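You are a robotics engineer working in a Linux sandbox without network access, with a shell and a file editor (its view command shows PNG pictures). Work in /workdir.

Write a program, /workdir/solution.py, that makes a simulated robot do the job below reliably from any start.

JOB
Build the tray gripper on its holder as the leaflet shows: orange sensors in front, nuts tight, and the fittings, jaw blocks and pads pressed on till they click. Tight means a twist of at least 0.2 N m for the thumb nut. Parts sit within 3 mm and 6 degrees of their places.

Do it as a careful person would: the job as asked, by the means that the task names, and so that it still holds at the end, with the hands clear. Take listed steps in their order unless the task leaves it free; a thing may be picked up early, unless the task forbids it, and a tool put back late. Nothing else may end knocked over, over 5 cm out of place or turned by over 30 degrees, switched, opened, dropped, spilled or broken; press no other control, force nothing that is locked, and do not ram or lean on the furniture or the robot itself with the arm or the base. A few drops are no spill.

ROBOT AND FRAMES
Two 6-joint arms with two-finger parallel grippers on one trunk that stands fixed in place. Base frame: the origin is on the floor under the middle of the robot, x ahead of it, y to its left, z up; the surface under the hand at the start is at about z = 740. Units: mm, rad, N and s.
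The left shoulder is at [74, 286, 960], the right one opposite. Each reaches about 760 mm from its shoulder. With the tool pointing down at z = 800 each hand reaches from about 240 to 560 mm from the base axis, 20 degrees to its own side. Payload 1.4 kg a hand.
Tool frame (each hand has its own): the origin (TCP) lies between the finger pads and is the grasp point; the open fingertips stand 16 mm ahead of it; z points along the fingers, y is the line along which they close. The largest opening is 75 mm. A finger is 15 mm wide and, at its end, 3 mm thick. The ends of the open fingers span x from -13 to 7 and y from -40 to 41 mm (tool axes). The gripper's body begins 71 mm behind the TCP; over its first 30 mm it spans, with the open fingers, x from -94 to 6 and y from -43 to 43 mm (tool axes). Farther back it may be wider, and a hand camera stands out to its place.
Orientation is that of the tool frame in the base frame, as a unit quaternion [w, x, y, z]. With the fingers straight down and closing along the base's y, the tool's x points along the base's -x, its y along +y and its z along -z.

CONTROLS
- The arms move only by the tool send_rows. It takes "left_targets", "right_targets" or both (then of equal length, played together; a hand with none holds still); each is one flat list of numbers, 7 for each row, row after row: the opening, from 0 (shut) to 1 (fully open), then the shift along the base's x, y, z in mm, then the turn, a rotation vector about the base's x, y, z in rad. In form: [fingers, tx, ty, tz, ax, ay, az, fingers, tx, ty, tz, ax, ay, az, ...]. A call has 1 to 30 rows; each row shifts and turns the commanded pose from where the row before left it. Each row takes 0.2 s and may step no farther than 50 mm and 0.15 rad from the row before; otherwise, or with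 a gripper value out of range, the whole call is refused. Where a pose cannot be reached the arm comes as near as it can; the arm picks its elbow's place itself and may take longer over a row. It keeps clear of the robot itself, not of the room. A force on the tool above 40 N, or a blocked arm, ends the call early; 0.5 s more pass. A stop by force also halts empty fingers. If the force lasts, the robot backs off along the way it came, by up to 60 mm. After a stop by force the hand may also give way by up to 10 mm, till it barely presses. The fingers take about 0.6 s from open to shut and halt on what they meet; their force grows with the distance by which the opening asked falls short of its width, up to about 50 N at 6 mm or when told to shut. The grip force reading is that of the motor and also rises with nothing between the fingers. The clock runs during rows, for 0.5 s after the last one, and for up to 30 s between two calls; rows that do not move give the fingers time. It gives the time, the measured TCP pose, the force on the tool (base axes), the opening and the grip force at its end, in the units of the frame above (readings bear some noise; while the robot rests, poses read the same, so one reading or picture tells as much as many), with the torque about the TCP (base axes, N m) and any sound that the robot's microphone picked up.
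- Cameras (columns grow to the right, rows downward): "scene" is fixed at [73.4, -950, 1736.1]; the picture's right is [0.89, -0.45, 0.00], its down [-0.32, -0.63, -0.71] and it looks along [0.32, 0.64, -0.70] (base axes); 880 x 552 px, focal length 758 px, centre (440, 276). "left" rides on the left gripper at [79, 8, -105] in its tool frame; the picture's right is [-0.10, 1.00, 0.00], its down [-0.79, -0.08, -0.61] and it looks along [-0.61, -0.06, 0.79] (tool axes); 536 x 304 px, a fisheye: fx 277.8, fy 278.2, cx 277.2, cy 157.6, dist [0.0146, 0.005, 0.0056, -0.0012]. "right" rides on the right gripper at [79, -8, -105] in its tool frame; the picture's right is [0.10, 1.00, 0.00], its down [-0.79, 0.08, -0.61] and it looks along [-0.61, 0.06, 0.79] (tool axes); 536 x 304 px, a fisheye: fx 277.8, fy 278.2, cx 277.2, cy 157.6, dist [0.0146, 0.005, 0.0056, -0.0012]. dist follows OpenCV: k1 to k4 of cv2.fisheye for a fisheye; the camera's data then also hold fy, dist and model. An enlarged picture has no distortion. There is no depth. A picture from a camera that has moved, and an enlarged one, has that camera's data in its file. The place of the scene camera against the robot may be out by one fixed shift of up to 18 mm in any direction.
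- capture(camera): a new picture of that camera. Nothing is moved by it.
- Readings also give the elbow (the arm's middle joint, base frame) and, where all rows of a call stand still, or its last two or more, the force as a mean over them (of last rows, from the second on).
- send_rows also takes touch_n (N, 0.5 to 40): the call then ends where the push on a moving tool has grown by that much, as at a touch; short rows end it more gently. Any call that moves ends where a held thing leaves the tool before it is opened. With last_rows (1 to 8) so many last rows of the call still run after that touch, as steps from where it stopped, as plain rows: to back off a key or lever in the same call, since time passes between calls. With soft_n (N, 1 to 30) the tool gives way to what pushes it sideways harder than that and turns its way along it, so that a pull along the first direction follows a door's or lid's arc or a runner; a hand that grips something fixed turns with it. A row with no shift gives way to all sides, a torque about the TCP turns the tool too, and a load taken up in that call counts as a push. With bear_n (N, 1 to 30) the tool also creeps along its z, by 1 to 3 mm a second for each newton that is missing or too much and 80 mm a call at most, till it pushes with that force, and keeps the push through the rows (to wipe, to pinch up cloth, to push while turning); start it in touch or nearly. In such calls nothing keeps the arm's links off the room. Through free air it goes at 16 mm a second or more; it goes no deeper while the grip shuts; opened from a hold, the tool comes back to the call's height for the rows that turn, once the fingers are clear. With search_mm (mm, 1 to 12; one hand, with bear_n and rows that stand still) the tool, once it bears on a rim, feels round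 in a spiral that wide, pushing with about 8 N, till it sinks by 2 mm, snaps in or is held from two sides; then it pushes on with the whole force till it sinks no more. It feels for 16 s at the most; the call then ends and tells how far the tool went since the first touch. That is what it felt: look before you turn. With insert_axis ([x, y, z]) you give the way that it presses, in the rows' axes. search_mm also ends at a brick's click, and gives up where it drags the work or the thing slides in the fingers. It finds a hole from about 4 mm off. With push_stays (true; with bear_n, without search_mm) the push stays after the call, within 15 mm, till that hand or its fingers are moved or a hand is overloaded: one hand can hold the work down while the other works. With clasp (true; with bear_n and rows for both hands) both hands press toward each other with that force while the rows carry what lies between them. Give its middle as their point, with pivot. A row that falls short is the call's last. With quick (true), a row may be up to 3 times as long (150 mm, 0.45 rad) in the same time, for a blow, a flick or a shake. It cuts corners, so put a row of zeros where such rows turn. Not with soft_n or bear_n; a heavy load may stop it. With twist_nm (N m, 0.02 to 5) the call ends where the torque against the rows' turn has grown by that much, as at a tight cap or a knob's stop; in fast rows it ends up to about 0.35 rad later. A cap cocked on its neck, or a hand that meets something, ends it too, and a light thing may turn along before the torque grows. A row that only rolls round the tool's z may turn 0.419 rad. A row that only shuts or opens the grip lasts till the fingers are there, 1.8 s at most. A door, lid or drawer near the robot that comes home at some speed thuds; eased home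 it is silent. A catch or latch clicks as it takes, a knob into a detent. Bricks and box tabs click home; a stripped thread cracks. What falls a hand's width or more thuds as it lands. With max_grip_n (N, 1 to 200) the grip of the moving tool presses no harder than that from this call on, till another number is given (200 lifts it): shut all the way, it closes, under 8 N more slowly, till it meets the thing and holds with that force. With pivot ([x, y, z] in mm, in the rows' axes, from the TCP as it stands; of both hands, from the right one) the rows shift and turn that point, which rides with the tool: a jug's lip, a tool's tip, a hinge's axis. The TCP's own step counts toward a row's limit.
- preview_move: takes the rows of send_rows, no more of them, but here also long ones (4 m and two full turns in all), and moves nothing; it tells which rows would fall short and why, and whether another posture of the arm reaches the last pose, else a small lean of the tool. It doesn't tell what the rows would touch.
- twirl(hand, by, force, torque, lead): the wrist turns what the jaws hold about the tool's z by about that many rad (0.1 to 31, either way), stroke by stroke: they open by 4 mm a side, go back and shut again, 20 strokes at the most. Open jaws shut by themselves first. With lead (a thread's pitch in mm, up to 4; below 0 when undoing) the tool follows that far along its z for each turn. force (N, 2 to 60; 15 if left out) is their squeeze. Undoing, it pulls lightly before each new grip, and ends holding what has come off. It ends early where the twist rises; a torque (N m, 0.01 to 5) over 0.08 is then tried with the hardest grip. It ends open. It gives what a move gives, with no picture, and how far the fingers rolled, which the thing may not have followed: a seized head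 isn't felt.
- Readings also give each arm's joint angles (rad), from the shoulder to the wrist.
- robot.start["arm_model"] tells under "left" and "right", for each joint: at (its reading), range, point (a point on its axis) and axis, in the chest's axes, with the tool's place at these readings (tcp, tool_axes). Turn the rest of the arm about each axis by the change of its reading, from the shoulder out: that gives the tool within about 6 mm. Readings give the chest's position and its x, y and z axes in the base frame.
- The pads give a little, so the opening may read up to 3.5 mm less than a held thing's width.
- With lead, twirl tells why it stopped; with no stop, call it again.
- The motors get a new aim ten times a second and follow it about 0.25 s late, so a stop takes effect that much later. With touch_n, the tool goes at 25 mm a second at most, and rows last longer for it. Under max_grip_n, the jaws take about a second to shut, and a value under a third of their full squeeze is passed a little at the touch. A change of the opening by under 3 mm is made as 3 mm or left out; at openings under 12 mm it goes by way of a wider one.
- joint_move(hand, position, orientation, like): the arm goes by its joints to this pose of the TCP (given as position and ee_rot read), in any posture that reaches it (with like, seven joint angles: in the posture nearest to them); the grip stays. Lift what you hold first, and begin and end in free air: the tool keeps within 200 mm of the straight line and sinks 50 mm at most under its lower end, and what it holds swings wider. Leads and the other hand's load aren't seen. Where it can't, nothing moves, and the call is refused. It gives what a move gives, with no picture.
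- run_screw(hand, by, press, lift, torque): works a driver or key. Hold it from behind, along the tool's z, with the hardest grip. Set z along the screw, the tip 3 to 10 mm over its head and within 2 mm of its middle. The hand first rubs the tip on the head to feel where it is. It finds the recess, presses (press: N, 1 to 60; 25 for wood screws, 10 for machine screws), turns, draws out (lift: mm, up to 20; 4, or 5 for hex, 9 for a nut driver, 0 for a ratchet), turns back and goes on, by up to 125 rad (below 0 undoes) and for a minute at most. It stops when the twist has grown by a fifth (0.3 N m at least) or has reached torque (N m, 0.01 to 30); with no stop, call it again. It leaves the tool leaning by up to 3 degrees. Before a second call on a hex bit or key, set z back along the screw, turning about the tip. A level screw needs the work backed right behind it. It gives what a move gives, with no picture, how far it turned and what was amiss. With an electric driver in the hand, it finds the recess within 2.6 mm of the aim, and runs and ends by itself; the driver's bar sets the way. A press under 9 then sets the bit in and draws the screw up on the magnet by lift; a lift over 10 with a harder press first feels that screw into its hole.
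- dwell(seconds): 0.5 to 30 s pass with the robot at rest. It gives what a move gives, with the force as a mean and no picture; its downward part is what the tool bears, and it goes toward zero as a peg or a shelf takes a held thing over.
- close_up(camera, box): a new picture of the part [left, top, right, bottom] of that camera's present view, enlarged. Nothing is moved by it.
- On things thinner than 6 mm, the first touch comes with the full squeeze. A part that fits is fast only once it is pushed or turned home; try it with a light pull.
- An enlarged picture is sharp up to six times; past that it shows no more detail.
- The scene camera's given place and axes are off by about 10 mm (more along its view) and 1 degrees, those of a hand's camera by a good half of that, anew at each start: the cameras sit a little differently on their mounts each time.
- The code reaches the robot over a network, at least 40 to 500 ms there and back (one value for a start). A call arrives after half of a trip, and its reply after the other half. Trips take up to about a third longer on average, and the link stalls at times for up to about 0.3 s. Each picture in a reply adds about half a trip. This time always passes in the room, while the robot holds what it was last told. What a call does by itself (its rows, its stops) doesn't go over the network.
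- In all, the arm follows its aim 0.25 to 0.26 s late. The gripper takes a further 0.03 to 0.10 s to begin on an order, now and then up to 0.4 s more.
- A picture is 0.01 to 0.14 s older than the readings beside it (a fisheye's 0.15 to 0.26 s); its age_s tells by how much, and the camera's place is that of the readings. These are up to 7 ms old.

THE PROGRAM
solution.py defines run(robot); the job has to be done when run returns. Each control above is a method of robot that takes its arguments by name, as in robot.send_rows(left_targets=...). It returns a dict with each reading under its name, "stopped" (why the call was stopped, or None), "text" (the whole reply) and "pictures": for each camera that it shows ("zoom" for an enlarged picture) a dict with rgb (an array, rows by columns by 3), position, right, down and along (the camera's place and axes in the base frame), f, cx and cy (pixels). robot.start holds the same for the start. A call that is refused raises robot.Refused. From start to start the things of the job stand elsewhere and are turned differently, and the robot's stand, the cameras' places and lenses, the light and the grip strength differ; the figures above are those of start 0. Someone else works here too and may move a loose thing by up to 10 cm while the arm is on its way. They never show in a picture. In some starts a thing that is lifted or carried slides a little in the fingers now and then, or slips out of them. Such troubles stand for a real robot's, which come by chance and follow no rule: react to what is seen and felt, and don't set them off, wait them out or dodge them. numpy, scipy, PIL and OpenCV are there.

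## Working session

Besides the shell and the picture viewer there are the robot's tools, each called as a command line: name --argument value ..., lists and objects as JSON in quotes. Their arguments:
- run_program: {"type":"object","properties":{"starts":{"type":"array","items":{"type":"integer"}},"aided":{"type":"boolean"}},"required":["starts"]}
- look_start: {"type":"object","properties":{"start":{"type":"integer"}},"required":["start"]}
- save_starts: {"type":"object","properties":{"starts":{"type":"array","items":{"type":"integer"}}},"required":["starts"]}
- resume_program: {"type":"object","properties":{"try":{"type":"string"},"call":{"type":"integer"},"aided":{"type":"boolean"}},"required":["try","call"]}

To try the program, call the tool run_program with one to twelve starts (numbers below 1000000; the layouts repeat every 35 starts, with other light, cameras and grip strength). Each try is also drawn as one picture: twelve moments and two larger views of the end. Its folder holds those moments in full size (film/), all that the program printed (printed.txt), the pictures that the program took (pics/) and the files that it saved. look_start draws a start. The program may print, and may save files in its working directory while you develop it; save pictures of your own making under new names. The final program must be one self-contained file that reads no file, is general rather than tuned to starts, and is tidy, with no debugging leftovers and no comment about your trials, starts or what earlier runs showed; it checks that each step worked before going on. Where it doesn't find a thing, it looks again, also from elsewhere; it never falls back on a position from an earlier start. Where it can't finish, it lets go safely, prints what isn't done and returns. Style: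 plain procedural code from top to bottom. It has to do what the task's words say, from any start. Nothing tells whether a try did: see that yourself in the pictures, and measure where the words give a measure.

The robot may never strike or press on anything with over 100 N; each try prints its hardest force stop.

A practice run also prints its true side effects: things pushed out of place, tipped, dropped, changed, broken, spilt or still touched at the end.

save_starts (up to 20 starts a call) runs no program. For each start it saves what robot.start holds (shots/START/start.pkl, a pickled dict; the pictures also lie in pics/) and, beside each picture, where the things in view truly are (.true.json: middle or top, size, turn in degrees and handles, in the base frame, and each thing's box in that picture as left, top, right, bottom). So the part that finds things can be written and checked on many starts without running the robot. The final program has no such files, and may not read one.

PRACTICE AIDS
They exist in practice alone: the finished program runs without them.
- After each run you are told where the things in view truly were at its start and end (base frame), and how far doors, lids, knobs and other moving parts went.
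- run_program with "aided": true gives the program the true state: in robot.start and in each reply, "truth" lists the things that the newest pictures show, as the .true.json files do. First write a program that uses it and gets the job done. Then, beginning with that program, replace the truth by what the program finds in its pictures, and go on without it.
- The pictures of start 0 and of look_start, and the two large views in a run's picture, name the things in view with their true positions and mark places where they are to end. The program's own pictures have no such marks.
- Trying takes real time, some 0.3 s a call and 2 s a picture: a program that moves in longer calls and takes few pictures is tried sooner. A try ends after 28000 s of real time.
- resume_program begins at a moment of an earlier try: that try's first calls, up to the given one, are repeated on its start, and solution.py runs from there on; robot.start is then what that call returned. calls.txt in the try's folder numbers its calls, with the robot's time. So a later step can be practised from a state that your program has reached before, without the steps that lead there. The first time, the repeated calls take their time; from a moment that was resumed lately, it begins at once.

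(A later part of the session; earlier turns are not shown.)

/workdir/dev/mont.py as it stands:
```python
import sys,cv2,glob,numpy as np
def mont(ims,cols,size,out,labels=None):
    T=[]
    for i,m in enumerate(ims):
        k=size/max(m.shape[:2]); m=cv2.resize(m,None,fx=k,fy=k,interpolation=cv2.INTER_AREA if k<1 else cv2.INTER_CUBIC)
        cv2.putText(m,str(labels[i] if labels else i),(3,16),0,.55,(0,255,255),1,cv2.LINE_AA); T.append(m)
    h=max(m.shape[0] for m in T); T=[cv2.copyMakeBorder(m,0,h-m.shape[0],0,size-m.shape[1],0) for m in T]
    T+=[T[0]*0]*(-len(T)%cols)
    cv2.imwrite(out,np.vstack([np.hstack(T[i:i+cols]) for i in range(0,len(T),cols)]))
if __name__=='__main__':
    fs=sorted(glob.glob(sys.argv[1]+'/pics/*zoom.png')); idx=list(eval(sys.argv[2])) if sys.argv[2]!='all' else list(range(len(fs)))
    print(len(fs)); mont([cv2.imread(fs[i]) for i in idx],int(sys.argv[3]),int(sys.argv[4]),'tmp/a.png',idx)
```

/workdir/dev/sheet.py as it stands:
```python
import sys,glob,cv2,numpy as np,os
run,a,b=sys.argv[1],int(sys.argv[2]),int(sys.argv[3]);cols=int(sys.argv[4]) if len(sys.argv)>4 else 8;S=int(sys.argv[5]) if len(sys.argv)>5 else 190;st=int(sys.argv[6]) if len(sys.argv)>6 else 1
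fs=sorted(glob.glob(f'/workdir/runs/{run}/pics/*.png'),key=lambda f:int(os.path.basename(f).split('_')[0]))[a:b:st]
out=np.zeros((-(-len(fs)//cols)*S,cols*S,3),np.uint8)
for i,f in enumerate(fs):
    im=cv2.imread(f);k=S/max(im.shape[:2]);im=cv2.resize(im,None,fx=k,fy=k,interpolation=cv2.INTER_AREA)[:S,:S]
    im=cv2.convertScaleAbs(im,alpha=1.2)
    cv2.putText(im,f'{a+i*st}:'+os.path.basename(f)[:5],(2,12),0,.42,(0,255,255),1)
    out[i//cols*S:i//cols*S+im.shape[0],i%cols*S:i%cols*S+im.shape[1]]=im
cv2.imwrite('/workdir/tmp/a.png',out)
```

View /workdir/tmp/a.png

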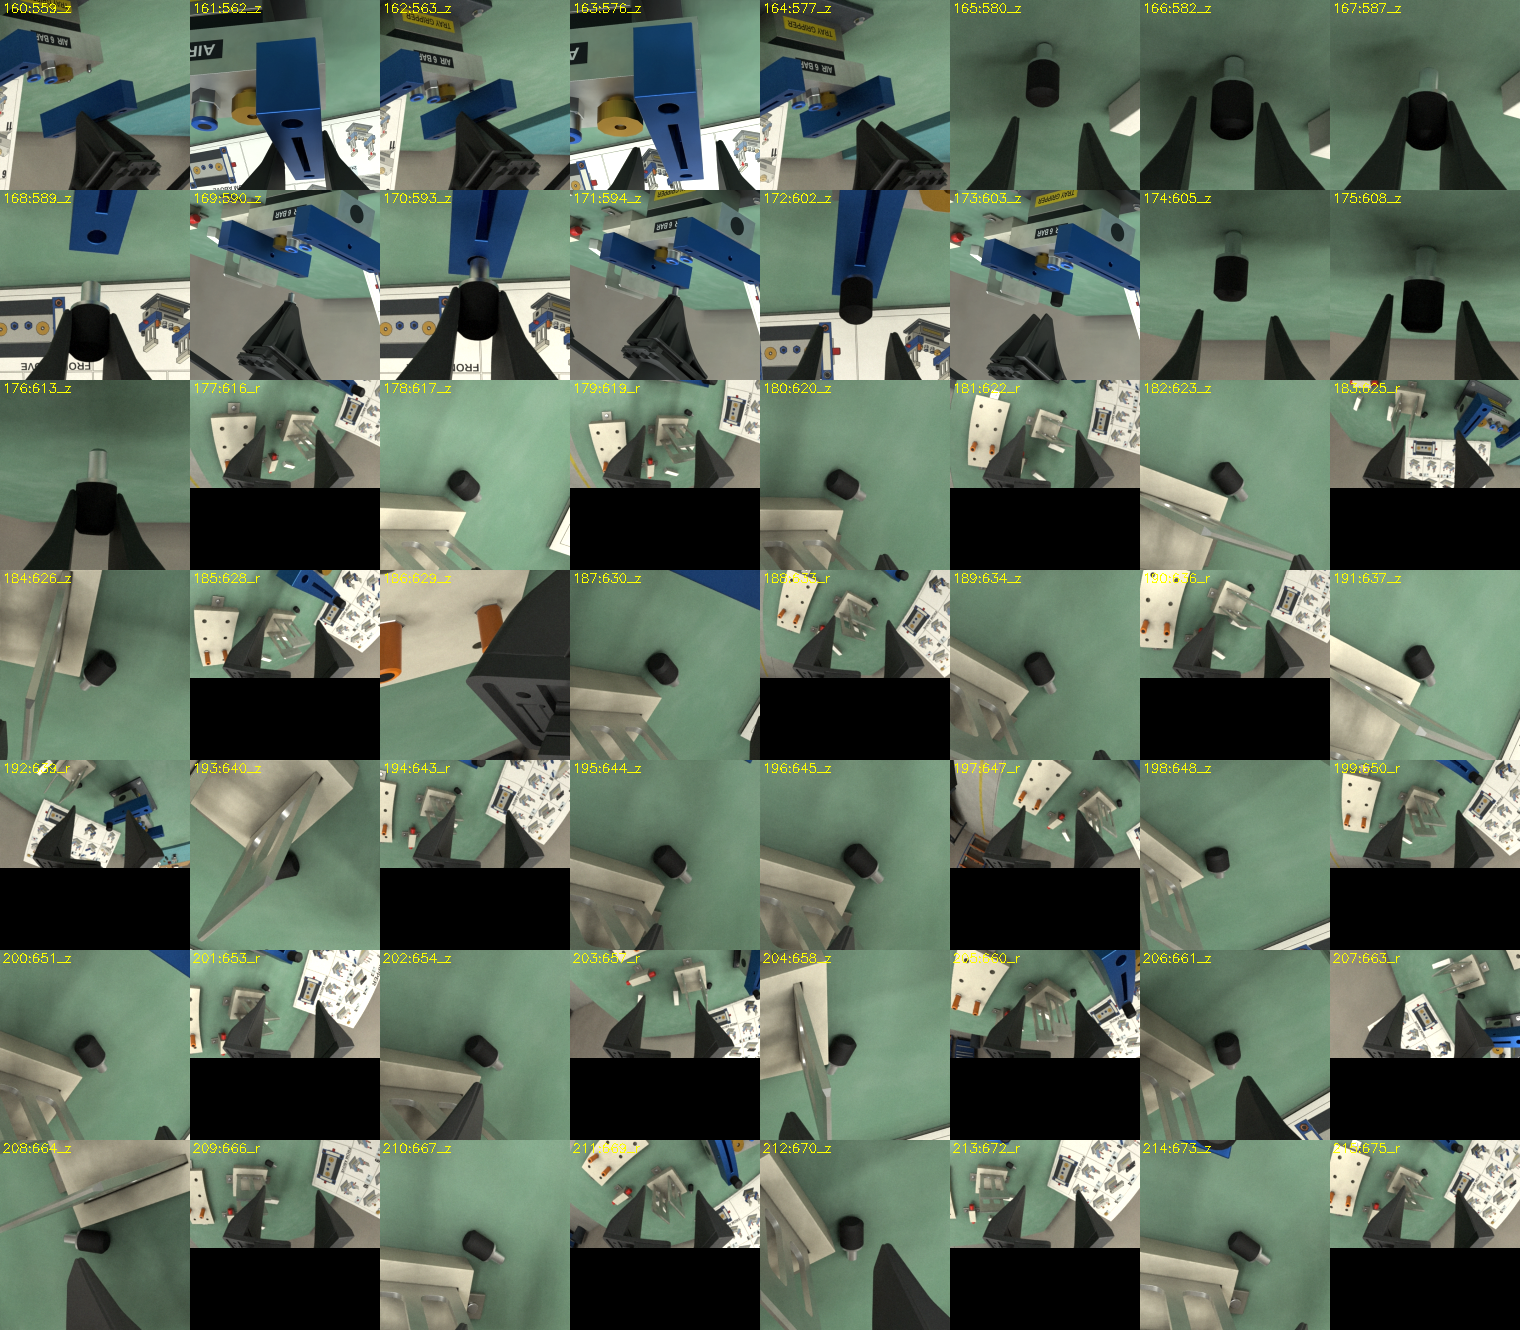

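```bash
cd /workdir; ls runs/029_start22/pics | grep -c png;  awk '$4!="send_rows"{n++; if($2>1300 && n%10==0) print n+2,$0}' runs/029_start22/calls.txt | tr '\n' ';'; python3 dev/sheet.py 029_start22 236 292; cat src/25_parts.py; cat src/30_arm.py
```

```text
406
232 717 1312.4 s close_up;242 738 1359.4 s close_up;252 779 1420.1 s close_up;262 794 1462.9 s close_up;272 809 1515.8 s close_up;282 823 1568.7 s close_up;292 838 1626.0 s capture;302 853 1674.2 s capture;312 870 1716.7 s capture;322 885 1771.9 s capture;332 900 1822.0 s capture;342 915 1870.6 s capture;352 930 1920.3 s capture;362 947 1965.0 s capture;372 962 2015.9 s capture;382 977 2070.0 s capture;392 992 2121.2 s capture;402 1007 2164.8 s capture;# ---------------------------------------------------------------------------------- parts
# Every part goes in along its own -z. Per kind: how it can rest on the table, the colour that
# gives it away, its mass in kg, how many equal sides it has about z, how far it slides home,
# and where it is pinched: (point, closing axis, width, half sizes of the pinched face, cost).

def tipped(*degrees):
    return [about(Y, angle * DEG) for angle in degrees]


def rolled(*degrees):
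    return [about(X, angle * DEG) for angle in degrees]


def level_pin(centre, side):
    """The frame of a lock pin whose knob starts at centre and points to that side."""
    return shift(centre) @ about(X, -side * np.pi / 2) @ shift(-25 * Z)


def end_to_end(size, half):
    return (0, 0, size / 2), Z, size, (half, half, 0), 6


ROUND = 24
KINDS = {
    "holder": dict(rests=tipped(0), colour=YELLOW),
    "rack": dict(rests=tipped(0), colour=ORANGE),
    "block": dict(rests=tipped(0), colour=RED),
    "leaflet": dict(rests=tipped(0), colour=LIGHT),
    "stand": dict(rests=tipped(0), colour=LIGHT),
    "head": dict(rests=tipped(0, 90, -90, 180) + rolled(90), colour=LIGHT, mass=.7, sides=1, travel=45.5,
                 pinches=[((0, y, 20), X, 52, (0, 40, 11), abs(y) / 12) for y in (0, -45, 45)]
                 + [((0, y, 16), Z, 32, (24, 14, 0), 3) for y in (-52, 52)]),
    "adapter": dict(rests=tipped(0), colour=DARK, mass=.15, sides=1, travel=55.5,
                    pinches=[((0, y, 6), X, 52, (0, 25, 4), abs(y) / 20) for y in (0, -30, 30)]
                    + [((0, y, 4), X, 52, (0, 8, 4), 4) for y in (0, -46, 46)]
                    + [((0, y, 5), Z, 10, (20, 7, 0), 6) for y in (-47, 47)]),
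    "jaw": dict(rests=rolled(0, 90) + tipped(90), colour=BLUE, mass=.15, sides=2, travel=9, resists=4,
                pinches=[((x, 0, z), Y, 24, (14, 0, 12), abs(x) / 15) for x, z in ((0, 20), (-44, 16), (44, 16))]
                + [((x, 0, 16), Z, 32, (12, 11, 0), 1 + abs(x) / 15) for x in (0, -46, 46)]),
    "nut": dict(rests=tipped(0, 180, 90, 46), colour=YELLOW, mass=.03, sides=12, travel=13.5, resists=6, thread=6, play=(1, 1, 8),
                pinches=[((0, 0, 10), Y, 25.1, (3, 0, 5), 0), end_to_end(15, 7)]),
    "pad": dict(rests=rolled(0, 90) + tipped(90), colour=LIGHT, mass=.02, sides=2, travel=10, resists=4,
                pinches=[((x, 0, 11), Y, 16, (12, 0, 7), abs(x) / 10) for x in (0, -24, 24)]
                + [((x, 0, 9.4), Z, 18.6, (12, 7, 0), 2) for x in (0, -24, 24)]),
    "buffer": dict(rests=tipped(0, 90, 75, 180), colour=DARK, mass=.01, sides=ROUND, travel=13,
                   pinches=[((0, 0, 22.5), Y, 16, (0, 0, 7), 0), ((0, 0, 6), Y, 8, (0, 0, 5), 8), end_to_end(33, 2.5)]),
    "sensor": dict(rests=tipped(92, 76, 0, 180), colour=ORANGE, mass=.02, sides=ROUND, travel=13,
                   pinches=[((0, 0, z), Y, 13, (0, 0, 9), (z - 29) / 30) for z in (29, 37)]
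                   + [((0, 0, 6), Y, 8, (0, 0, 5), 8), end_to_end(47.3, 2.5)]),
    "fitting": dict(rests=tipped(90, 75, 0, 180), colour=BLUE, mass=.02, sides=ROUND, travel=12, resists=5,
                    pinches=[((0, 0, 28), Y, 14.9, (0, 0, 5.5), 0), ((0, 0, 6), Y, 8, (0, 0, 4.5), 8), end_to_end(34.3, 2.5)]),
    "pin": dict(rests=tipped(90, 80, 180), colour=RED, mass=.01, sides=ROUND, travel=25,
                pinches=[((0, 0, 33), Y, 14, (0, 0, 6.5), 0), ((0, 0, 12), Y, 5, (0, 0, 9), 8), end_to_end(41, 1.5)]),
    "plate": dict(rests=rolled(90), colour=LIGHT, mass=.07, sides=2, travel=20, play=(1.6, .5, .4),
                  pinches=[((x, 0, 97), Y, 4, (14, 0, 11), abs(x) / 20) for x in (0, -18, 18)]
                  + [((x, 0, z), Y, 4, (3, 0, 12), 6) for x in (-27.6, 27.6) for z in (14, 55)]
                  + [((0, 0, 13), Y, 4, (14, 0, 11), 6)]
                  + [((0, 0, z), X, 64, (0, 2, 20), 2) for z in (25, 60, 88)]
                  + [((x, 0, z), X, width, (0, 2, 12), 3 + abs(x) / 8)
                     for x, width in ((0, 9.9), (-27.6, 8.8), (27.6, 8.8)) for z in (50, 66)]),
    "dowel": dict(rests=tipped(0, 90), colour=GREY, mass=.01, sides=ROUND, travel=12,
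                  pinches=[((0, 0, 24), Y, 8, (0, 0, 5.5), 0), end_to_end(30.6, 2.5)]),
}

# How a part may be set down on its way, and what the risk of that costs.
LAYOVERS = {kind: list(zip(rests, prices)) for kind, rests, prices in (
    ("head", tipped(0, 90, -90) + rolled(90), (0, 3, 3, 6)), ("adapter", tipped(0), (0,)),
    ("jaw", rolled(0, 90) + tipped(90), (0, 0, 3)), ("pad", rolled(0, 90) + tipped(90), (0, 0, 5)),
    ("nut", tipped(0, 90, 102), (0, 6, 8)), ("plate", rolled(90), (6,)), ("dowel", tipped(0, 90), (1, 6)),
    ("buffer", tipped(0, 90, 110), (1, 4, 9)), ("sensor", tipped(92), (3,)),
    ("fitting", tipped(90, 110), (3, 9)), ("pin", tipped(90, 110), (2, 9)))}

# What the fixtures hold at first, in their own frames.
KIT = {
    "rack": [(kind, shift((x, y, z))) for kind, y, z in (("sensor", -24, 5), ("fitting", 24, 6)) for x in (-24, 24)],
    "stand": [("plate", shift((0, y, 4))) for y in (-22, 22)],
    "block": [("pin", level_pin((0, 30.8 * side, 23.7), side)) for side in (-1, 1)],
}
KIT_PLAY = {"plate": ((.4, .4, .1), (1.5, .3, .3)), "pin": ((.3, .3, .5), (1.2, .7, 0))}  # in mm and in degrees
FIXTURES = ("holder", "rack", "block", "leaflet", "stand")
FILLED = {kind: shape(SHAPES[kind], *(moved(SHAPES[part], T) for part, T in KIT[kind])) for kind in KIT}

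# The leaflet's steps: each part with its seat in the holder's frame (x to the back, y to the left),
# and the kind of thing that it sits on.
STEPS = (
    [("dowel", shift((15, y, 28)), "holder") for y in (-13, 13)]
    + [("adapter", shift((0, 0, 40)), "holder"), ("head", shift((0, 0, 50)), "holder")]
    + [("nut", shift((0, y, 82)), "holder") for y in (-42, 42)]
    + [("fitting", shift((-6, y, 70)), "head") for y in (-14, 14)]
    + [("jaw", shift((0, y, 82)), "head") for y in (-75, 75)]
    + [("buffer", shift((47, y, 101)), "jaw") for y in (-75, 75)]
    + [("sensor", shift((-47, y, 101)), "jaw") for y in (-75, 75)]
    + [("plate", shift((0, y, 94)), "jaw") for y in (-75, 75)]
    + [("pin", level_pin((0, 87 * side, 104), side), "jaw") for side in (-1, 1)]
    + [("pad", shift((0, y, 194)), "plate") for y in (-75, 75)])

CLICKING = ("fitting", "jaw", "pad")
PRESSES = (15, 21, 27, 33)  # the forces by which they are pressed on, one after the other
PITCH = 1.  # of the studs' thread

# Half turns after which a part looks much the same.
FLIPS = {"head": (Z,), "adapter": (X, Y, Z), "jaw": (X,), "pad": (X,), "plate": (X,)}


def half_turn(kind, axis):
    return shift(SHAPES[kind]["middle"]) @ about(axis, np.pi) @ shift(-SHAPES[kind]["middle"])


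def resting(kind, R, x=0., y=0.):
    """The frame of a thing that lies on the table, turned by R, with its middle over x, y."""
    body = SHAPES[kind]
    middle = R[:3, :3] @ (body["middle"] * (kind not in FIXTURES))
    lowest = 0 if kind in FIXTURES else (body["corners"] @ R[2, :3]).min()
    return frame(R[:3, :3], (x - middle[0], y - middle[1], TABLE - lowest))


# ---------------------------------------------------------------------------------- the arms
# Joint values: swing, upper arm from the vertical, elbow bend, wrist pitch, side tilt, roll.

BASE = {"left": np.array([60., 300., 960.]), "right": np.array([60., -300., 960.])}
UPPER_ARM, FOREARM, WRIST_LINK, FOREARM_KINK = 264., 252.3, 74., .2402
WRIST = np.array([-43.7, 0., -166.3])  # in the tool frame
LOWEST = np.array([-1.9, -.9, .2, -1.47, -1.45, -1.99])
HIGHEST = np.array([1.9, 1.9, 2.65, 1.47, 1.45, 1.99])
STIFFNESS = np.array([350, 520, 320, 28, 25, 15]) * 1e3  # N mm per rad

# An idle arm waits here, out of the way, with its camera on the holder.
PARKED = {"left": np.array([.82, -.15, 1.72, 1.28, -.87, 1.2]), "right": np.array([-.82, -.15, 1.72, 1.28, .87, -1.2])}


def mount_of(hand, as_read=False):
    """The frame in which an arm truly stands, or the one that its readings take for granted."""
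    return shift(BASE[hand]) if as_read else shift(BASE[hand]) @ twist(world["x"][world[hand]["mount"]])


def joints_for(hand, T, bias=0., as_read=False):
    """The joint values of tool frames, and how far their readings keep from the limits (below 0: out of reach)."""
    T = inverse(mount_of(hand, as_read)) @ T
    w, z = apply(T, WRIST), T[..., :3, 2]
    swing = np.arctan2(w[..., 1], w[..., 0])
    out = np.stack([np.cos(swing), np.sin(swing), 0 * swing], axis=-1)
    side = np.cross(Z, out)
    lean = (z * side).sum(-1)
    pitch = np.arctan2((z * out).sum(-1), z[..., 2]) % (2 * np.pi)
    r = (w * out).sum(-1) - 20 - WRIST_LINK * np.sin(pitch)
    h = w[..., 2] - WRIST_LINK * np.cos(pitch)
    cosine = (r * r + h * h - UPPER_ARM ** 2 - FOREARM ** 2) / (2 * UPPER_ARM * FOREARM)
    bend = np.arccos(np.clip(cosine, -1, 1))
    upper = np.arctan2(r, h) - np.arctan2(FOREARM * np.sin(bend), UPPER_ARM + FOREARM * np.cos(bend))
    level = side - z * lean[..., None]
    roll = np.arctan2((level * T[..., :3, 0]).sum(-1), (level * T[..., :3, 1]).sum(-1))
    q = np.stack([swing, upper, bend, pitch - upper - bend - FOREARM_KINK, np.arcsin(np.clip(lean, -1, 1)), roll], axis=-1)
    return q, np.minimum(np.minimum(q - bias - LOWEST, HIGHEST - q + bias).min(-1), (509.5 - np.hypot(r, h)) / 25)


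def skeleton(hand, q, as_read=False):
    """The tool frames of joint values, with a point on each joint's axis and the axes."""
    swing, upper, bend, wrist, lean, roll = (q[..., i, None] for i in range(6))
    out = np.cos(swing) * X + np.sin(swing) * Y
    side = np.cross(Z, out)
    link = [np.sin(a) * out + np.cos(a) * Z for a in (upper, upper + bend, upper + bend + FOREARM_KINK + wrist)]
    shoulder, mount = 20 * out, mount_of(hand, as_read)
    elbow = shoulder + UPPER_ARM * link[0]
    cuff = elbow + FOREARM * link[1]
    centre = cuff + WRIST_LINK * link[2]
    z = np.cos(lean) * link[2] + np.sin(lean) * side
    level = np.cos(lean) * side - np.sin(lean) * link[2]
    y = np.cos(roll) * level + np.sin(roll) * np.cross(z, level)
    R = np.stack([np.cross(y, z), y, z], axis=-1)
    points = np.stack([0 * out, shoulder, elbow, cuff, centre, centre], axis=-2)
    axes = np.stack([Z + 0 * out, side, side, side, np.cross(link[2], side), z], axis=-2)
    return mount @ frame(R, centre - R @ WRIST), apply(mount, points), axes @ mount[:3, :3].T


def gravity_torques(T, points, axes, load):
    """The torque of the links' weight and of the load (kg) on each joint, in N m."""
    masses = (((points[1] + points[2]) / 2, 1.4, 2), ((points[2] + points[3]) / 2, 1., 3), (points[3], .45, 4),
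              (points[4], .4, 5), (apply(T, (-40, 0, -100)), .9, 6), (T[:3, 3], load, 6))
    return sum((np.cross(p - points, -Z) * axes).sum(1) * mass * 9.81e-3 * (np.arange(6) < joints) for p, mass, joints in masses)
```

View /workdir/tmp/a.png

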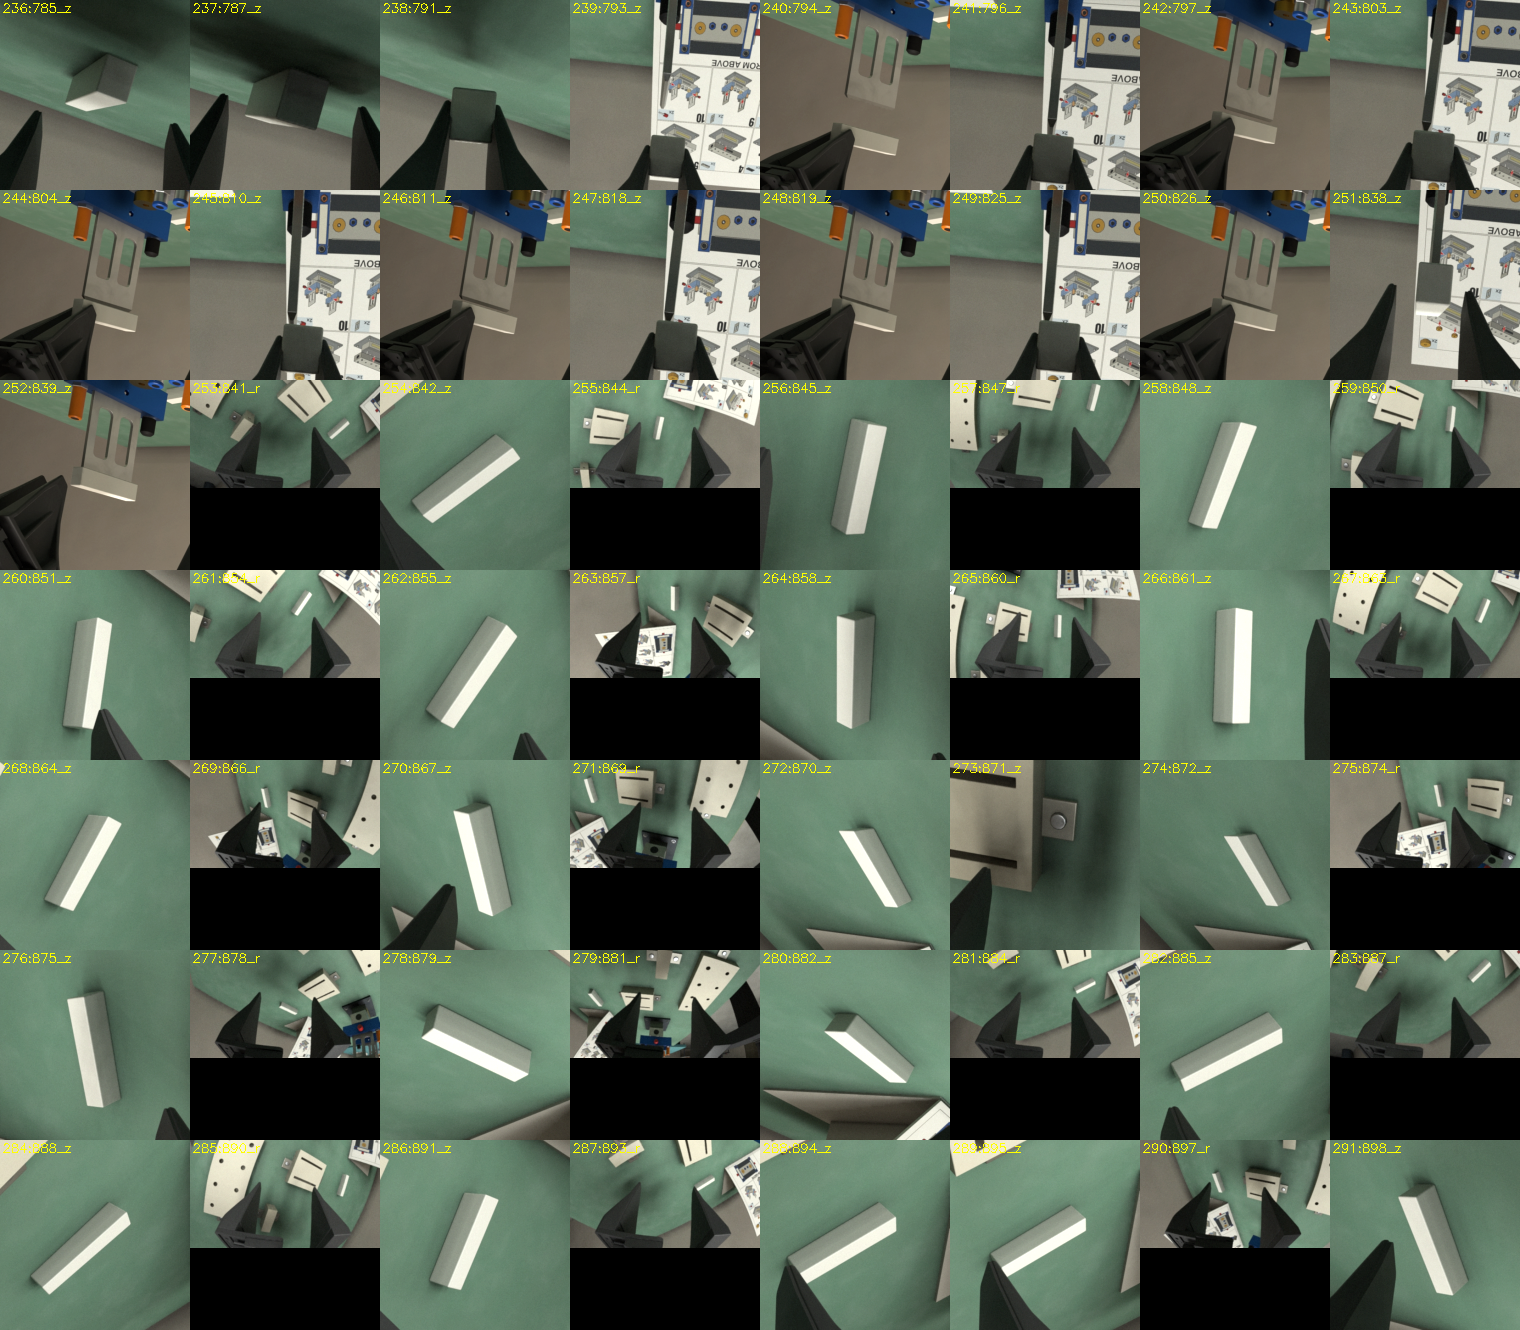

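```bash
cd /workdir; cat dev/tq.py; sed -n 1,40p dev/tp.py; cat dev/off.py; ls shots | head -50 | tr '\n' ' '; ls falls | wc -l; nproc
```

```text
# plans for the dropped states: python3 tq.py "glob" [part of] ; writes /tmp/tq_*.txt
import sys
from drop import *
def get(f):
    w,step,t,T=pickle.load(open(f,'rb'));g=world.get('grips',{});world.clear();world.update(w,grips=g);fixup()
    for o in things(t['kind']): o['done']=o is not t
    return step,t,T
def tilt(T): return np.degrees(np.arccos(np.clip(T[2,2],-1,1)))
def nudge_test(t):
    t0=time.time();r=plan_nudge(t,1) or plan_nudge(t,2)
    if not r: return
    arm,tool,way,place=r;y0=desc(pose(t));path=find_path(arm,tool@shift(-BACK_OFF*Z),0.);m0=middle(t);m,d=model(t,shift(.2*Z)@pose(t),hand_shape(0.1));x,y,z,w=Rotation.from_matrix(tool[:3,:3]).as_quat();d.mocap_quat[0]=w,x,y,z;n=int(length(way)/25*1000)
    for i in range(n): d.mocap_pos[0]=(tool[:3,3]+way*i/n)/1e3;mujoco.mj_step(m,d)
    d.mocap_pos[0,2]+=.5;put(t,None,rest(m,d),np.eye(6)*1e-6)
    return f" NUDGE({arm['name'][0]} {tdesc(tool)} {way[:2].round()}->{(middle(t)-m0).round()} pred{(place-m0).round()} {y0.split('yaw')[1]}>{desc(pose(t)).split('yaw')[1]} {time.time()-t0:.0f}s{' NOPATH' if path is None else ''})"
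def one(f):
    step,t,T=get(f);kind=t['kind'];H=pose(things('holder')[0]);m=middle(t)
    txt=f"{os.path.basename(f)[:-4]} @{(m-H[:3,3]).round().astype(int)} tilt{tilt(pose(t)):.0f} rolled{length((m-apply(T,SHAPES[kind]['middle']))[:2]):.0f}"
    if m[2]<TABLE: return txt+' FLOOR'
    t0=time.time()
    for n in range(6):
        c=next_leg(step,0)
        if c is None:
            if 'nudge_test' in globals() and (r:=nudge_test(t)): txt+=r;continue
            return txt+' NONE'
        t,p=c;arm=p['arm'];A=pose(t)@p['spin']@p['grip'];B=p['target']@p['grip']
        txt+=f" {arm['name'][0]}[{p['cost']:.0f} w{p['width']:.0f} {tdesc(A)}>{tdesc(B)}"+(f" sl{p['slack']} sk{p['skew'][0]/DEG:.0f},{p['skew'][1]/DEG:.0f}" if p['slack'] else '')+']'
        if find_path(arm,A@shift(-BACK_OFF*Z),opening_for(p['width'],p['skew'])) is None: txt+=' NOPATH'
        if p['final']: return txt+f' {time.time()-t0:.0f}s'
        put(t,None,settle_at(t,p['target']),np.eye(6)*1e-6)
    return txt+' LONG'
if __name__=='__main__':
    import multiprocessing as mp,collections
    fs=sorted(glob.glob('/workdir/falls/'+sys.argv[1]+'.pkl'))
    if sys.argv[1]=='hard': fs=['/workdir/falls/'+n+'.pkl' for n in open('/tmp/hard.txt').read().split()]
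    with mp.Pool(2) as p: out=p.map(one,fs,2)
    open('/tmp/tq.txt','w').write('\n'.join(out)+'\n')
    for k in KINDS:
        o=[l for l in out if l.startswith(k)]
        if o: print(k,len(o),{w:sum(w in l for l in o) for w in('FLOOR','NONE','LONG','NOPATH','sl2','sk-','sk1','sk3','sk4','NUDGE') if any(w in l for l in o)},'rolled',np.percentile([int(l.split('rolled')[1].split()[0]) for l in o],[50,90]))
# offline test of the planner: python3 tp.py "[surveyed starts]" seed [path] ; seed>0 moves loose things at random
import sys
from off import *
def layout(s,seed):
    w=pickle.load(open(f'/workdir/surv/{s}.pkl','rb'));world.clear();world.update(w,grips={},odds=np.ones(len(TABLE_GRID)));fixup();rnd=np.random.default_rng(seed*100+s);world.update(lenience=0.,green=1.*(TABLE_GRID[:,0]>pose(things('holder')[0])[0,3]-225))
    for t in world['things']:
        t.setdefault('last',None);t.setdefault('misses',0)
        if t['kind'] in FIXTURES or t['on'] is not None or (seed==0 and t['known']): continue
        k=t['kind'];T=pose(t) if t['known'] else pose(things(k)[0]);m=apply(T,SHAPES[k]['middle'])
        for _ in range(200):
            a=rnd.uniform(0,6.3);p=m+rnd.uniform(30,100)*np.r_[np.cos(a),np.sin(a),0];U=resting(k,about(Z,rnd.uniform(0,6.3))@T,*p[:2])
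            pts=apply(U,np.vstack([SHAPES[k]['edges'][:,:3],SHAPES[k]['patches'][:,:3]]))
            if 230<p[0]<700 and min(length((p-BASE[h])[:2]) for h in HANDS)<660 and min(distance_to(b,apply(inverse(F),pts)).min() for b,F in bodies([t]))>20: put(t,None,U,np.eye(6)*1e-6);break
    for h in HANDS: world[h]['read']=skeleton(h,PARKED[h])[0]
def tdesc(T): return f"t{np.degrees(np.arccos(np.clip(-T[2,2],-1,1)))*(1 if T[2,0]<=0.01 else -1):.0f}s{np.degrees(np.arcsin(np.clip(abs(T[2,1]),0,1))):.0f}"
def go(s,seed):
    layout(s,seed);t0=time.time();H=things('holder')[0];out=[];legs=0
    world['steps']=[{'kind':k,'place':p,'under':u,'part':None} for k,p,u in STEPS]
    for no,(kind,seat,_) in enumerate(STEPS):
        if kind=='head':
            for t in loose_things():
                t1=time.time();p=way_aside(t)
                if p: out.append(f"ASIDE {t['kind']}{(middle(t)-pose(H)[:3,3])[:2].round()} {p['arm']['name'][0]} c{p['cost']:.0f} sl{p['slack']} w{p['width']:.0f} {tdesc(pose(t)@p['spin']@p['grip'])}>{tdesc(p['target']@p['grip'])} {(p['target']-pose(H))[:2,3].round()} {time.time()-t1:.0f}s");put(t,None,p['target'],np.eye(6)*1e-6);legs+=1
        world['steps'][no]['part']=1
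        step={'kind':kind,'on':H,'seat':seat};goal=seat_of(step);txt='';odd=False
        for n in range(8):
            t1=time.time();c=next_leg(step,0)
            if c is None:
                import tq
                t=[t for t in things(kind) if not t['done']][0];odd=True;r=tq.nudge_test(t)
                if r: txt+=r;continue
                txt+=f' NONE {desc(pose(t))}';break
            t,p=c;legs+=1;arm=p['arm'];A=pose(t)@p['spin']@p['grip'];B=p['target']@p['grip']
            txt+=f" {arm['name'][0]}[{p['cost']:.0f} w{p['width']:.0f} {tdesc(A)}>{tdesc(B)}"+(f" sl{p['slack']} sk{p['skew'][0]/DEG:.0f},{p['skew'][1]/DEG:.0f} {time.time()-t1:.0f}s" if p['slack'] else '')+']';odd|=p['slack']>0 or n>1
            if 'path' in sys.argv:
                t1=time.time()
                if find_path(arm,A@shift(-BACK_OFF*Z),opening_for(p['width'],p['skew'])) is None: txt+='NOPATH1';odd=True
                arm['read']=reading_for(arm,shift(way_out_of(t))@A);put(t,arm,inverse(p['grip']),np.eye(6)*1e-6);arm['holds']=t
                if find_path(arm,shift(way_to(step) if p['final'] else 30*Z)@B,p['width']) is None: txt+='NOPATH2';odd=True
                arm['holds']=None;arm['read']=reading_for(arm,B@shift(-BACK_OFF*Z));put(t,None,p['target'],np.eye(6)*1e-6)
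# offline: load the state saved at a picture.  from off import *; pic,rgb=load('007_start0',14)
import sys,glob,pickle,os,time
sys.path.insert(0,'/workdir/dev')
import sol
from sol import *
from mont import mont
np.set_printoptions(precision=2,suppress=True,linewidth=200)
def desc(T): return f"{T[:3,3].round(1)} yaw{np.arctan2(T[1,0],T[0,0])/DEG:.1f} tilt{np.arccos(np.clip(T[2,2],-1,1))/DEG:.1f}"
def fixup():
    for t in world['things']: t.setdefault('doubtful',False)
    for h in HANDS:
        if 'mount' not in world[h]: world[h]['mount']=new_errors(np.zeros(6),1e-10*np.eye(6))
def load(run,n):
    run='/workdir/runs/'+run if os.path.isdir('/workdir/runs/'+run) else glob.glob('/workdir/runs/'+run+'*')[0]
    w,h,data,png=pickle.load(open(run+'/st/%03d.pkl'%n,'rb'));world.clear();world.update(w,grips={});data['rgb']=cv2.imdecode(png,1);world['truth']=data.get('truth');world.setdefault('lenience',0.);world.setdefault('unseen',np.ones(len(TABLE_GRID)));[(t.setdefault('last',None),t.setdefault('misses',0)) for t in world['things']];world.setdefault('green',np.ones(len(TABLE_GRID)))
    fixup();return read_picture(world[h],data),data['rgb']
def overlay(pic,rgb,k=1,extra=(),only=None,gain=1.25):
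    im=cv2.resize(cv2.convertScaleAbs(np.asarray(rgb)[...,::-1].copy(),alpha=gain),None,fx=k,fy=k,interpolation=cv2.INTER_CUBIC)
    L=[(pic['hand'] if t['kind']=='hand' else SHAPES[t['kind']],relation(t,pic['arm']['camera'])[0],bodies(but=[t]),(0,0,255) if t.get('seen')==world['pictures'] else (0,255,255)) for t in (things()+[pic['arm']] if only is None else only)]
    for body,C,bl,col in L+[(b,C,[],(255,0,255)) for b,C in extra]:
        p,d,_=in_view(pic,body,C,bl)
        for a in project(pic,apply(C,p)): cv2.circle(im,tuple(int(v) for v in ((a+.5)*k-.5)*16),14+4*k,col,-1,cv2.LINE_AA,4)
    return im
def fd(f): return None if not f else f"n{f['count']} e{f['edges']:.2f} c{f['colours']:.2f} s{f['surprise']:.1f} "+(f"pin{f['pinned']} m{f['merit']:.2f}" if 'merit' in f else '')
def show(ims,cols,size,labels=None): mont(ims,cols,size,'/workdir/tmp/a.png',labels)
def topview(mark=None,tools=(),c=None,r=260,k=1.2):
    c=(middle(mark) if c is None else c)[:2];n=int(2*r*k);im=np.full((n,n,3),(120,150,110),np.uint8);px=lambda p:np.c_[(c[1]-p[:,1]+r)*k,(c[0]-p[:,0]+r)*k].astype(np.int32)
    S=[(apply(pose(t),s),t is mark) for t in things() for s in SHAPES[t['kind']]['solids']]
    for p,m in sorted(S,key=lambda s:s[0][:,2].max()):
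        h=cv2.convexHull(px(p));v=int(min(255,60+(p[:,2].max()-TABLE)*1.6));cv2.fillConvexPoly(im,h,(0,0,255) if m else (v,v,v));cv2.polylines(im,[h],True,(0,0,0))
    for T,g in tools:
        for s in hand_shape(g)['solids']: cv2.polylines(im,[cv2.convexHull(px(apply(T,s)))],True,(255,0,0))
    for h in HANDS: cv2.circle(im,tuple(int(v) for v in px(BASE[h][None])[0]),int(490*k),(0,255,255))
    return im
0 1 10 11 12 13 14 15 16 17 18 19 2 3 4 5 6 7 8 9 594
2
```

```bash
cd /workdir; cat dev/drop.py | cut -c1-260; ls surv; grep -n "FINGER =" -A3 src/*.py; grep -n "def hand_shape" -A14 src/20_shapes.py; grep -n "def room_for" -A12 src/*.py; grep -n "def bodies" -A8 src/*.py; grep -n "def within_table" -A10 src/*.py
```

```text
# my own little drop simulator (shapes from SHAPES): python3 drop.py "[layouts]" seed n  -> falls/*.pkl
import sys,mujoco
from tp import *
def quat(R): x,y,z,w=Rotation.from_matrix(R).as_quat();return f'{w} {x} {y} {z}'
def model(t,T,hand=None):
    meshes=[];geoms=[]
    def g(c,extra=''):
        meshes.append(f'<mesh name="m{len(meshes)}" vertex="'+' '.join('%.5f'%v for v in (c/1e3).ravel())+'"/>');return f'<geom type="mesh" mesh="m{len(meshes)-1}" {extra}/>'
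    def gs(body,extra):
        out=''
        for c in body['solids']:
            r=length(c[:,:2]-c[:,:2].mean(0))
            if len(c)==32 and np.ptp(r)<1e-3 and len(set(c[:,2].round(3)))==2: out+=f'<geom type="cylinder" size="{r[0]/1e3} {np.ptp(c[:,2])/2e3}" pos="{c[:,0].mean()/1e3} {c[:,1].mean()/1e3} {c[:,2].mean()/1e3}" {extra}/>'
            else: out+=g(c,extra)
        return out
    for b,F in bodies([t]):
        if length(F[:2,3]-T[:2,3])<420: geoms+=[g(apply(F,c)) for c in b['solids']]
    x0=pose(things('holder')[0])[0,3]-225;k=t['kind'];B=SHAPES[k];vol=sum(ConvexHull(c).volume for c in B['solids'])*1e-9
    part=gs(B,f'density="{KINDS[k]["mass"]/vol}"')
    mocap='' if hand is None else '<body name="h" mocap="true">'+''.join(g(c) for c in hand['solids'])+'</body>'
    xml=f'''<mujoco><option timestep="0.001" cone="elliptic" impratio="3"><flag multiccd="enable"/></option><default><geom solref="0.004 0.8" condim="6" friction="0.6 0.002 0.0002"/></default><asset>{''.join(meshes)}</asset><worldbody>
    <geom type="box" size="0.5 0.8 0.02" pos="{x0/1e3+.5} 0 {TABLE/1e3-.02}"/>{''.join(geoms)}<body pos="{' '.join(map(str,T[:3,3]/1e3))}" quat="{quat(T[:3,:3])}"><freejoint/>{part}</body>{mocap}</worldbody></mujoco>'''
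    m=mujoco.MjModel.from_xml_string(xml);return m,mujoco.MjData(m)
def got(d): w,x,y,z=d.qpos[3:7];return frame(Rotation.from_quat([x,y,z,w]).as_matrix(),d.qpos[:3]*1e3)
def rest(m,d,T=4):
    for i in range(int(T*10)):
        mujoco.mj_step(m,d,100)
        if d.qpos[2]<.6 or i>2 and np.abs(d.qvel[:3]).max()<3e-4: break
    return got(d)
def fall(t,T,v,rnd):
    m,d=model(t,T);d.qvel[:3]=v/1e3;d.qvel[3:]=rnd.normal(size=3)*1.;return rest(m,d)
def settle_at(t,T): return rest(*model(t,shift(.3*Z)@T),2)
def go(s,seed,n):
    layout(s,0);H=things('holder')[0];rnd=np.random.default_rng(seed*100+s);world.pop('odds',None);world['unseen']=np.ones(len(TABLE_GRID))
    for t in world['things']: t.setdefault('last',None);t.setdefault('misses',0)
    for i,(kind,seat,_) in enumerate(STEPS):
        step={'kind':kind,'on':H,'seat':seat};t,p=next_leg(step,0);arm=p['arm'];A=pose(t)@p['spin']@p['grip'];B=p['target']@p['grip'];up=way_out_of(t)
        arm['read']=reading_for(arm,shift(up)@A);put(t,arm,inverse(p['grip']),np.eye(6)*1e-6);arm['holds']=t
        q=find_path(arm,shift(way_to(step,26) if p['final'] else 30*Z)@B,p['width']);arm['holds']=None;arm['read']=skeleton(arm['name'],PARKED[arm['name']])[0]
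        if q is not None:
            Ts=np.concatenate([skeleton(arm['name'],np.linspace(a,b,40))[0][1:] for a,b in zip(q,q[1:])]);way=length(up)+np.cumsum(np.r_[0,length(np.diff(Ts[:,:3,3],axis=0))])
            for j in range(n*(2 if kind in('adapter','head') else 1)):
                while (d:=rnd.exponential(170)+10)>way[-2]: pass
                k=np.argmax(way>=d);T=Ts[k]@inverse(p['grip']);U=fall(t,T,SPEED*unit(Ts[k+1,:3,3]-Ts[k,:3,3]),rnd)
                put(t,None,U,np.eye(6)*1e-6)
                pickle.dump(({k:v for k,v in world.items() if k!='grips'},step,t,T),open(f'/workdir/falls/{kind}_{s}_{i}_{seed}{j}.pkl','wb'))
        put(t,H,seat,np.eye(6)*1e-6);t['done']=True
SPEED=110
if __name__=='__main__':
    for s in eval(sys.argv[1]): t0=time.time();go(s,int(sys.argv[2]),int(sys.argv[3]));print(s,round(time.time()-t0),flush=True)
10.pkl
11.pkl
3.pkl
4.pkl
5.pkl
6.pkl
7.pkl
8.pkl
9.pkl
src/20_shapes.py:197:FINGER = np.array([(16, -6, 2.4), (13, -10, 2.8), (-15, -32, 8.6), (-36, -57, 17), (-48, -97, 21.5), (-64, -97, 23.5)])
src/20_shapes.py-198-
src/20_shapes.py-199-
src/20_shapes.py-200-def hand_shape(gap):
200:def hand_shape(gap):
201-    """The gripper in the tool frame, with the finger edges that its own camera sees."""
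202-    pieces = [box((-98, -46, -88), (7, 46, -63), edges=False), rod((-44, 0, -200), 32, 112, PLAIN, ())]
203-    for side in (-1, 1):
204-        corners = np.array([[[x, side * (gap / 2 + y), z] for x in (back, 6) for y in (0, thick)] for z, back, thick in FINGER])
205-        pieces += [solid(corners[i:j].reshape(-1, 3)) for i, j in ((0, 3), (2, 4), (3, 6))]
206-        lines = [((6, 2.74, 13), (6, 6.3, -8)), ((6, 8.6, -16), (6, 20.5, -45))]
207-        lines += [((-3, 0, 16), (3, 0, 16)), ((-10, 0, 13), (-31, 0, -15))] if gap > 40 else []
208-        pieces += [edge(*((x, side * (gap / 2 + y), z) for x, y, z in line), (.7, 0, -.7)) for line in lines]
209-    return shape(*pieces)
210-
211-
src/55_fallen.py:78:def room_for(kind, T, obstacles):
src/55_fallen.py-79-    """How far a part at the frames T keeps from the table and the obstacles."""
src/55_fallen.py-80-    return clearance(apply(T, np.vstack([SHAPES[kind]["edges"][:, :3], SHAPES[kind]["patches"][:, :3]])), 0., obstacles, 20)
src/55_fallen.py-81-
src/55_fallen.py-82-
src/55_fallen.py-83-def holes_for(kind):
src/55_fallen.py-84-    """Where a part may stick after a fall: in a fixture, or in the seat that is being worked on. Gives things and frames."""
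src/55_fallen.py-85-    holes = [(fixture, pose(fixture) @ T) for fixture in things(*KIT) for part, T in KIT[fixture["kind"]] if part == kind]
src/55_fallen.py-86-    steps = [step for step in world["steps"] if step["kind"] == kind and "seat" in step and not step["part"]]
src/55_fallen.py-87-    return holes + [(step["on"], seat_of(step)) for step in steps]
src/55_fallen.py-88-
src/55_fallen.py-89-
src/55_fallen.py-90-def support(kind, fit, sight):
src/40_filter.py:179:def bodies(but=()):
src/40_filter.py-180-    """The shapes and frames of all that stands about."""
src/40_filter.py-181-    return [(SHAPES[t["kind"]], pose(t)) for t in things() if not any(t is b for b in but)] + [(SHELF, np.eye(4))]
src/40_filter.py-182-
src/40_filter.py-183-
src/40_filter.py:161:def within_table(points):
src/40_filter.py-162-    """How far points are inside the table's edges, seen from above."""
src/40_filter.py-163-    lines = ConvexHull(TABLE_GRID[world["green"] > 0, :2]).equations
src/40_filter.py-164-    return -(points[..., :2] @ lines[:, :2].T + lines[:, 2]).max(-1)
src/40_filter.py-165-
src/40_filter.py-166-
src/40_filter.py-167-def other_arm(arm):
src/40_filter.py-168-    return world[HANDS[arm["name"] == "left"]]
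src/40_filter.py-169-
src/40_filter.py-170-
src/40_filter.py-171-def things(*kinds):
```

```bash
cd /workdir; python3 - <<'E'
import re
for s in (27,31):
    L=[l.split() for l in open(f'runs/029_start{s}/calls.txt')]
    n=2;out=[]
    for l in L:
        if l[3]!='send_rows':
            n+=1
            if n%30==0: out.append(f"{n}@{float(l[1]):.0f}")
    print(s,' '.join(out))
E
python3 dev/sheet.py 029_start27 30 600 12 128 5
```

```text
27 30@83 60@232 90@402 120@578 150@735 180@957 210@1140 240@1325 270@1462 300@1646 330@1794 360@1943 390@2137 420@2369 450@2537 480@2662 510@2801 540@2920
31 30@195 60@375 90@629 120@839 150@1125 180@1358 210@1556 240@1742 270@1894 300@2074
```

View /workdir/tmp/a.png

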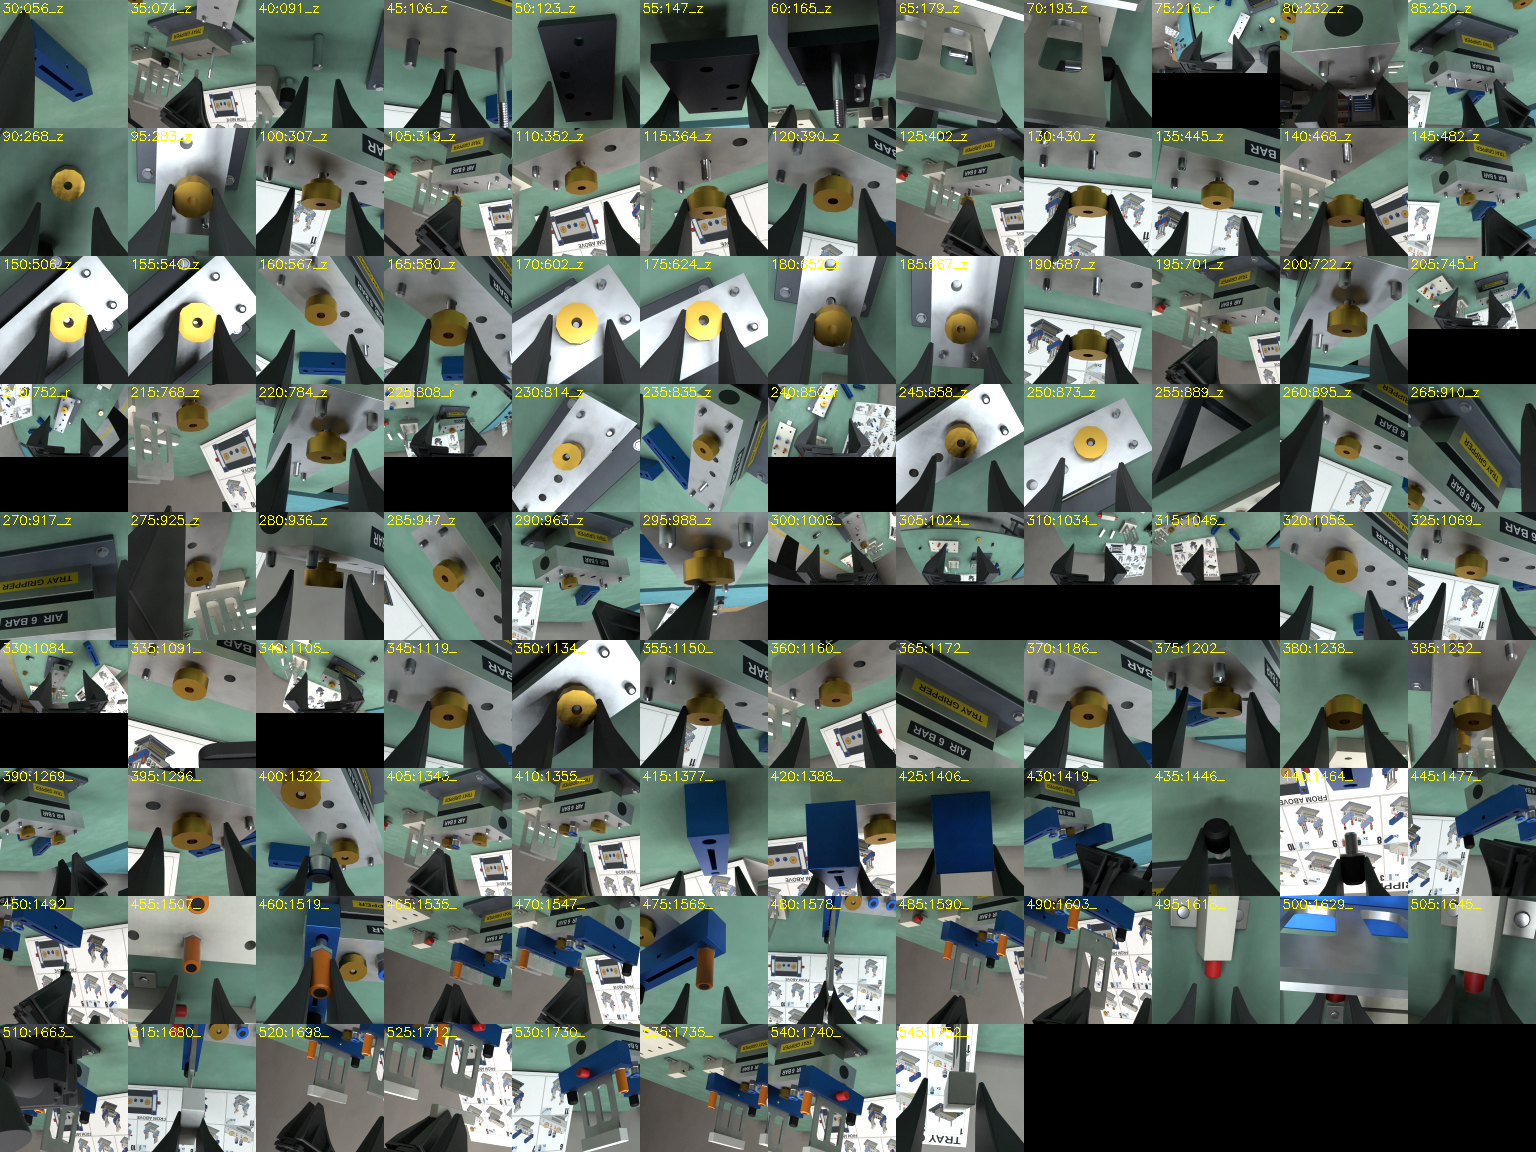

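```bash
cd /workdir; python3 dev/sheet.py 029_start27 90 154 8 190
```

```text
(no output)
```

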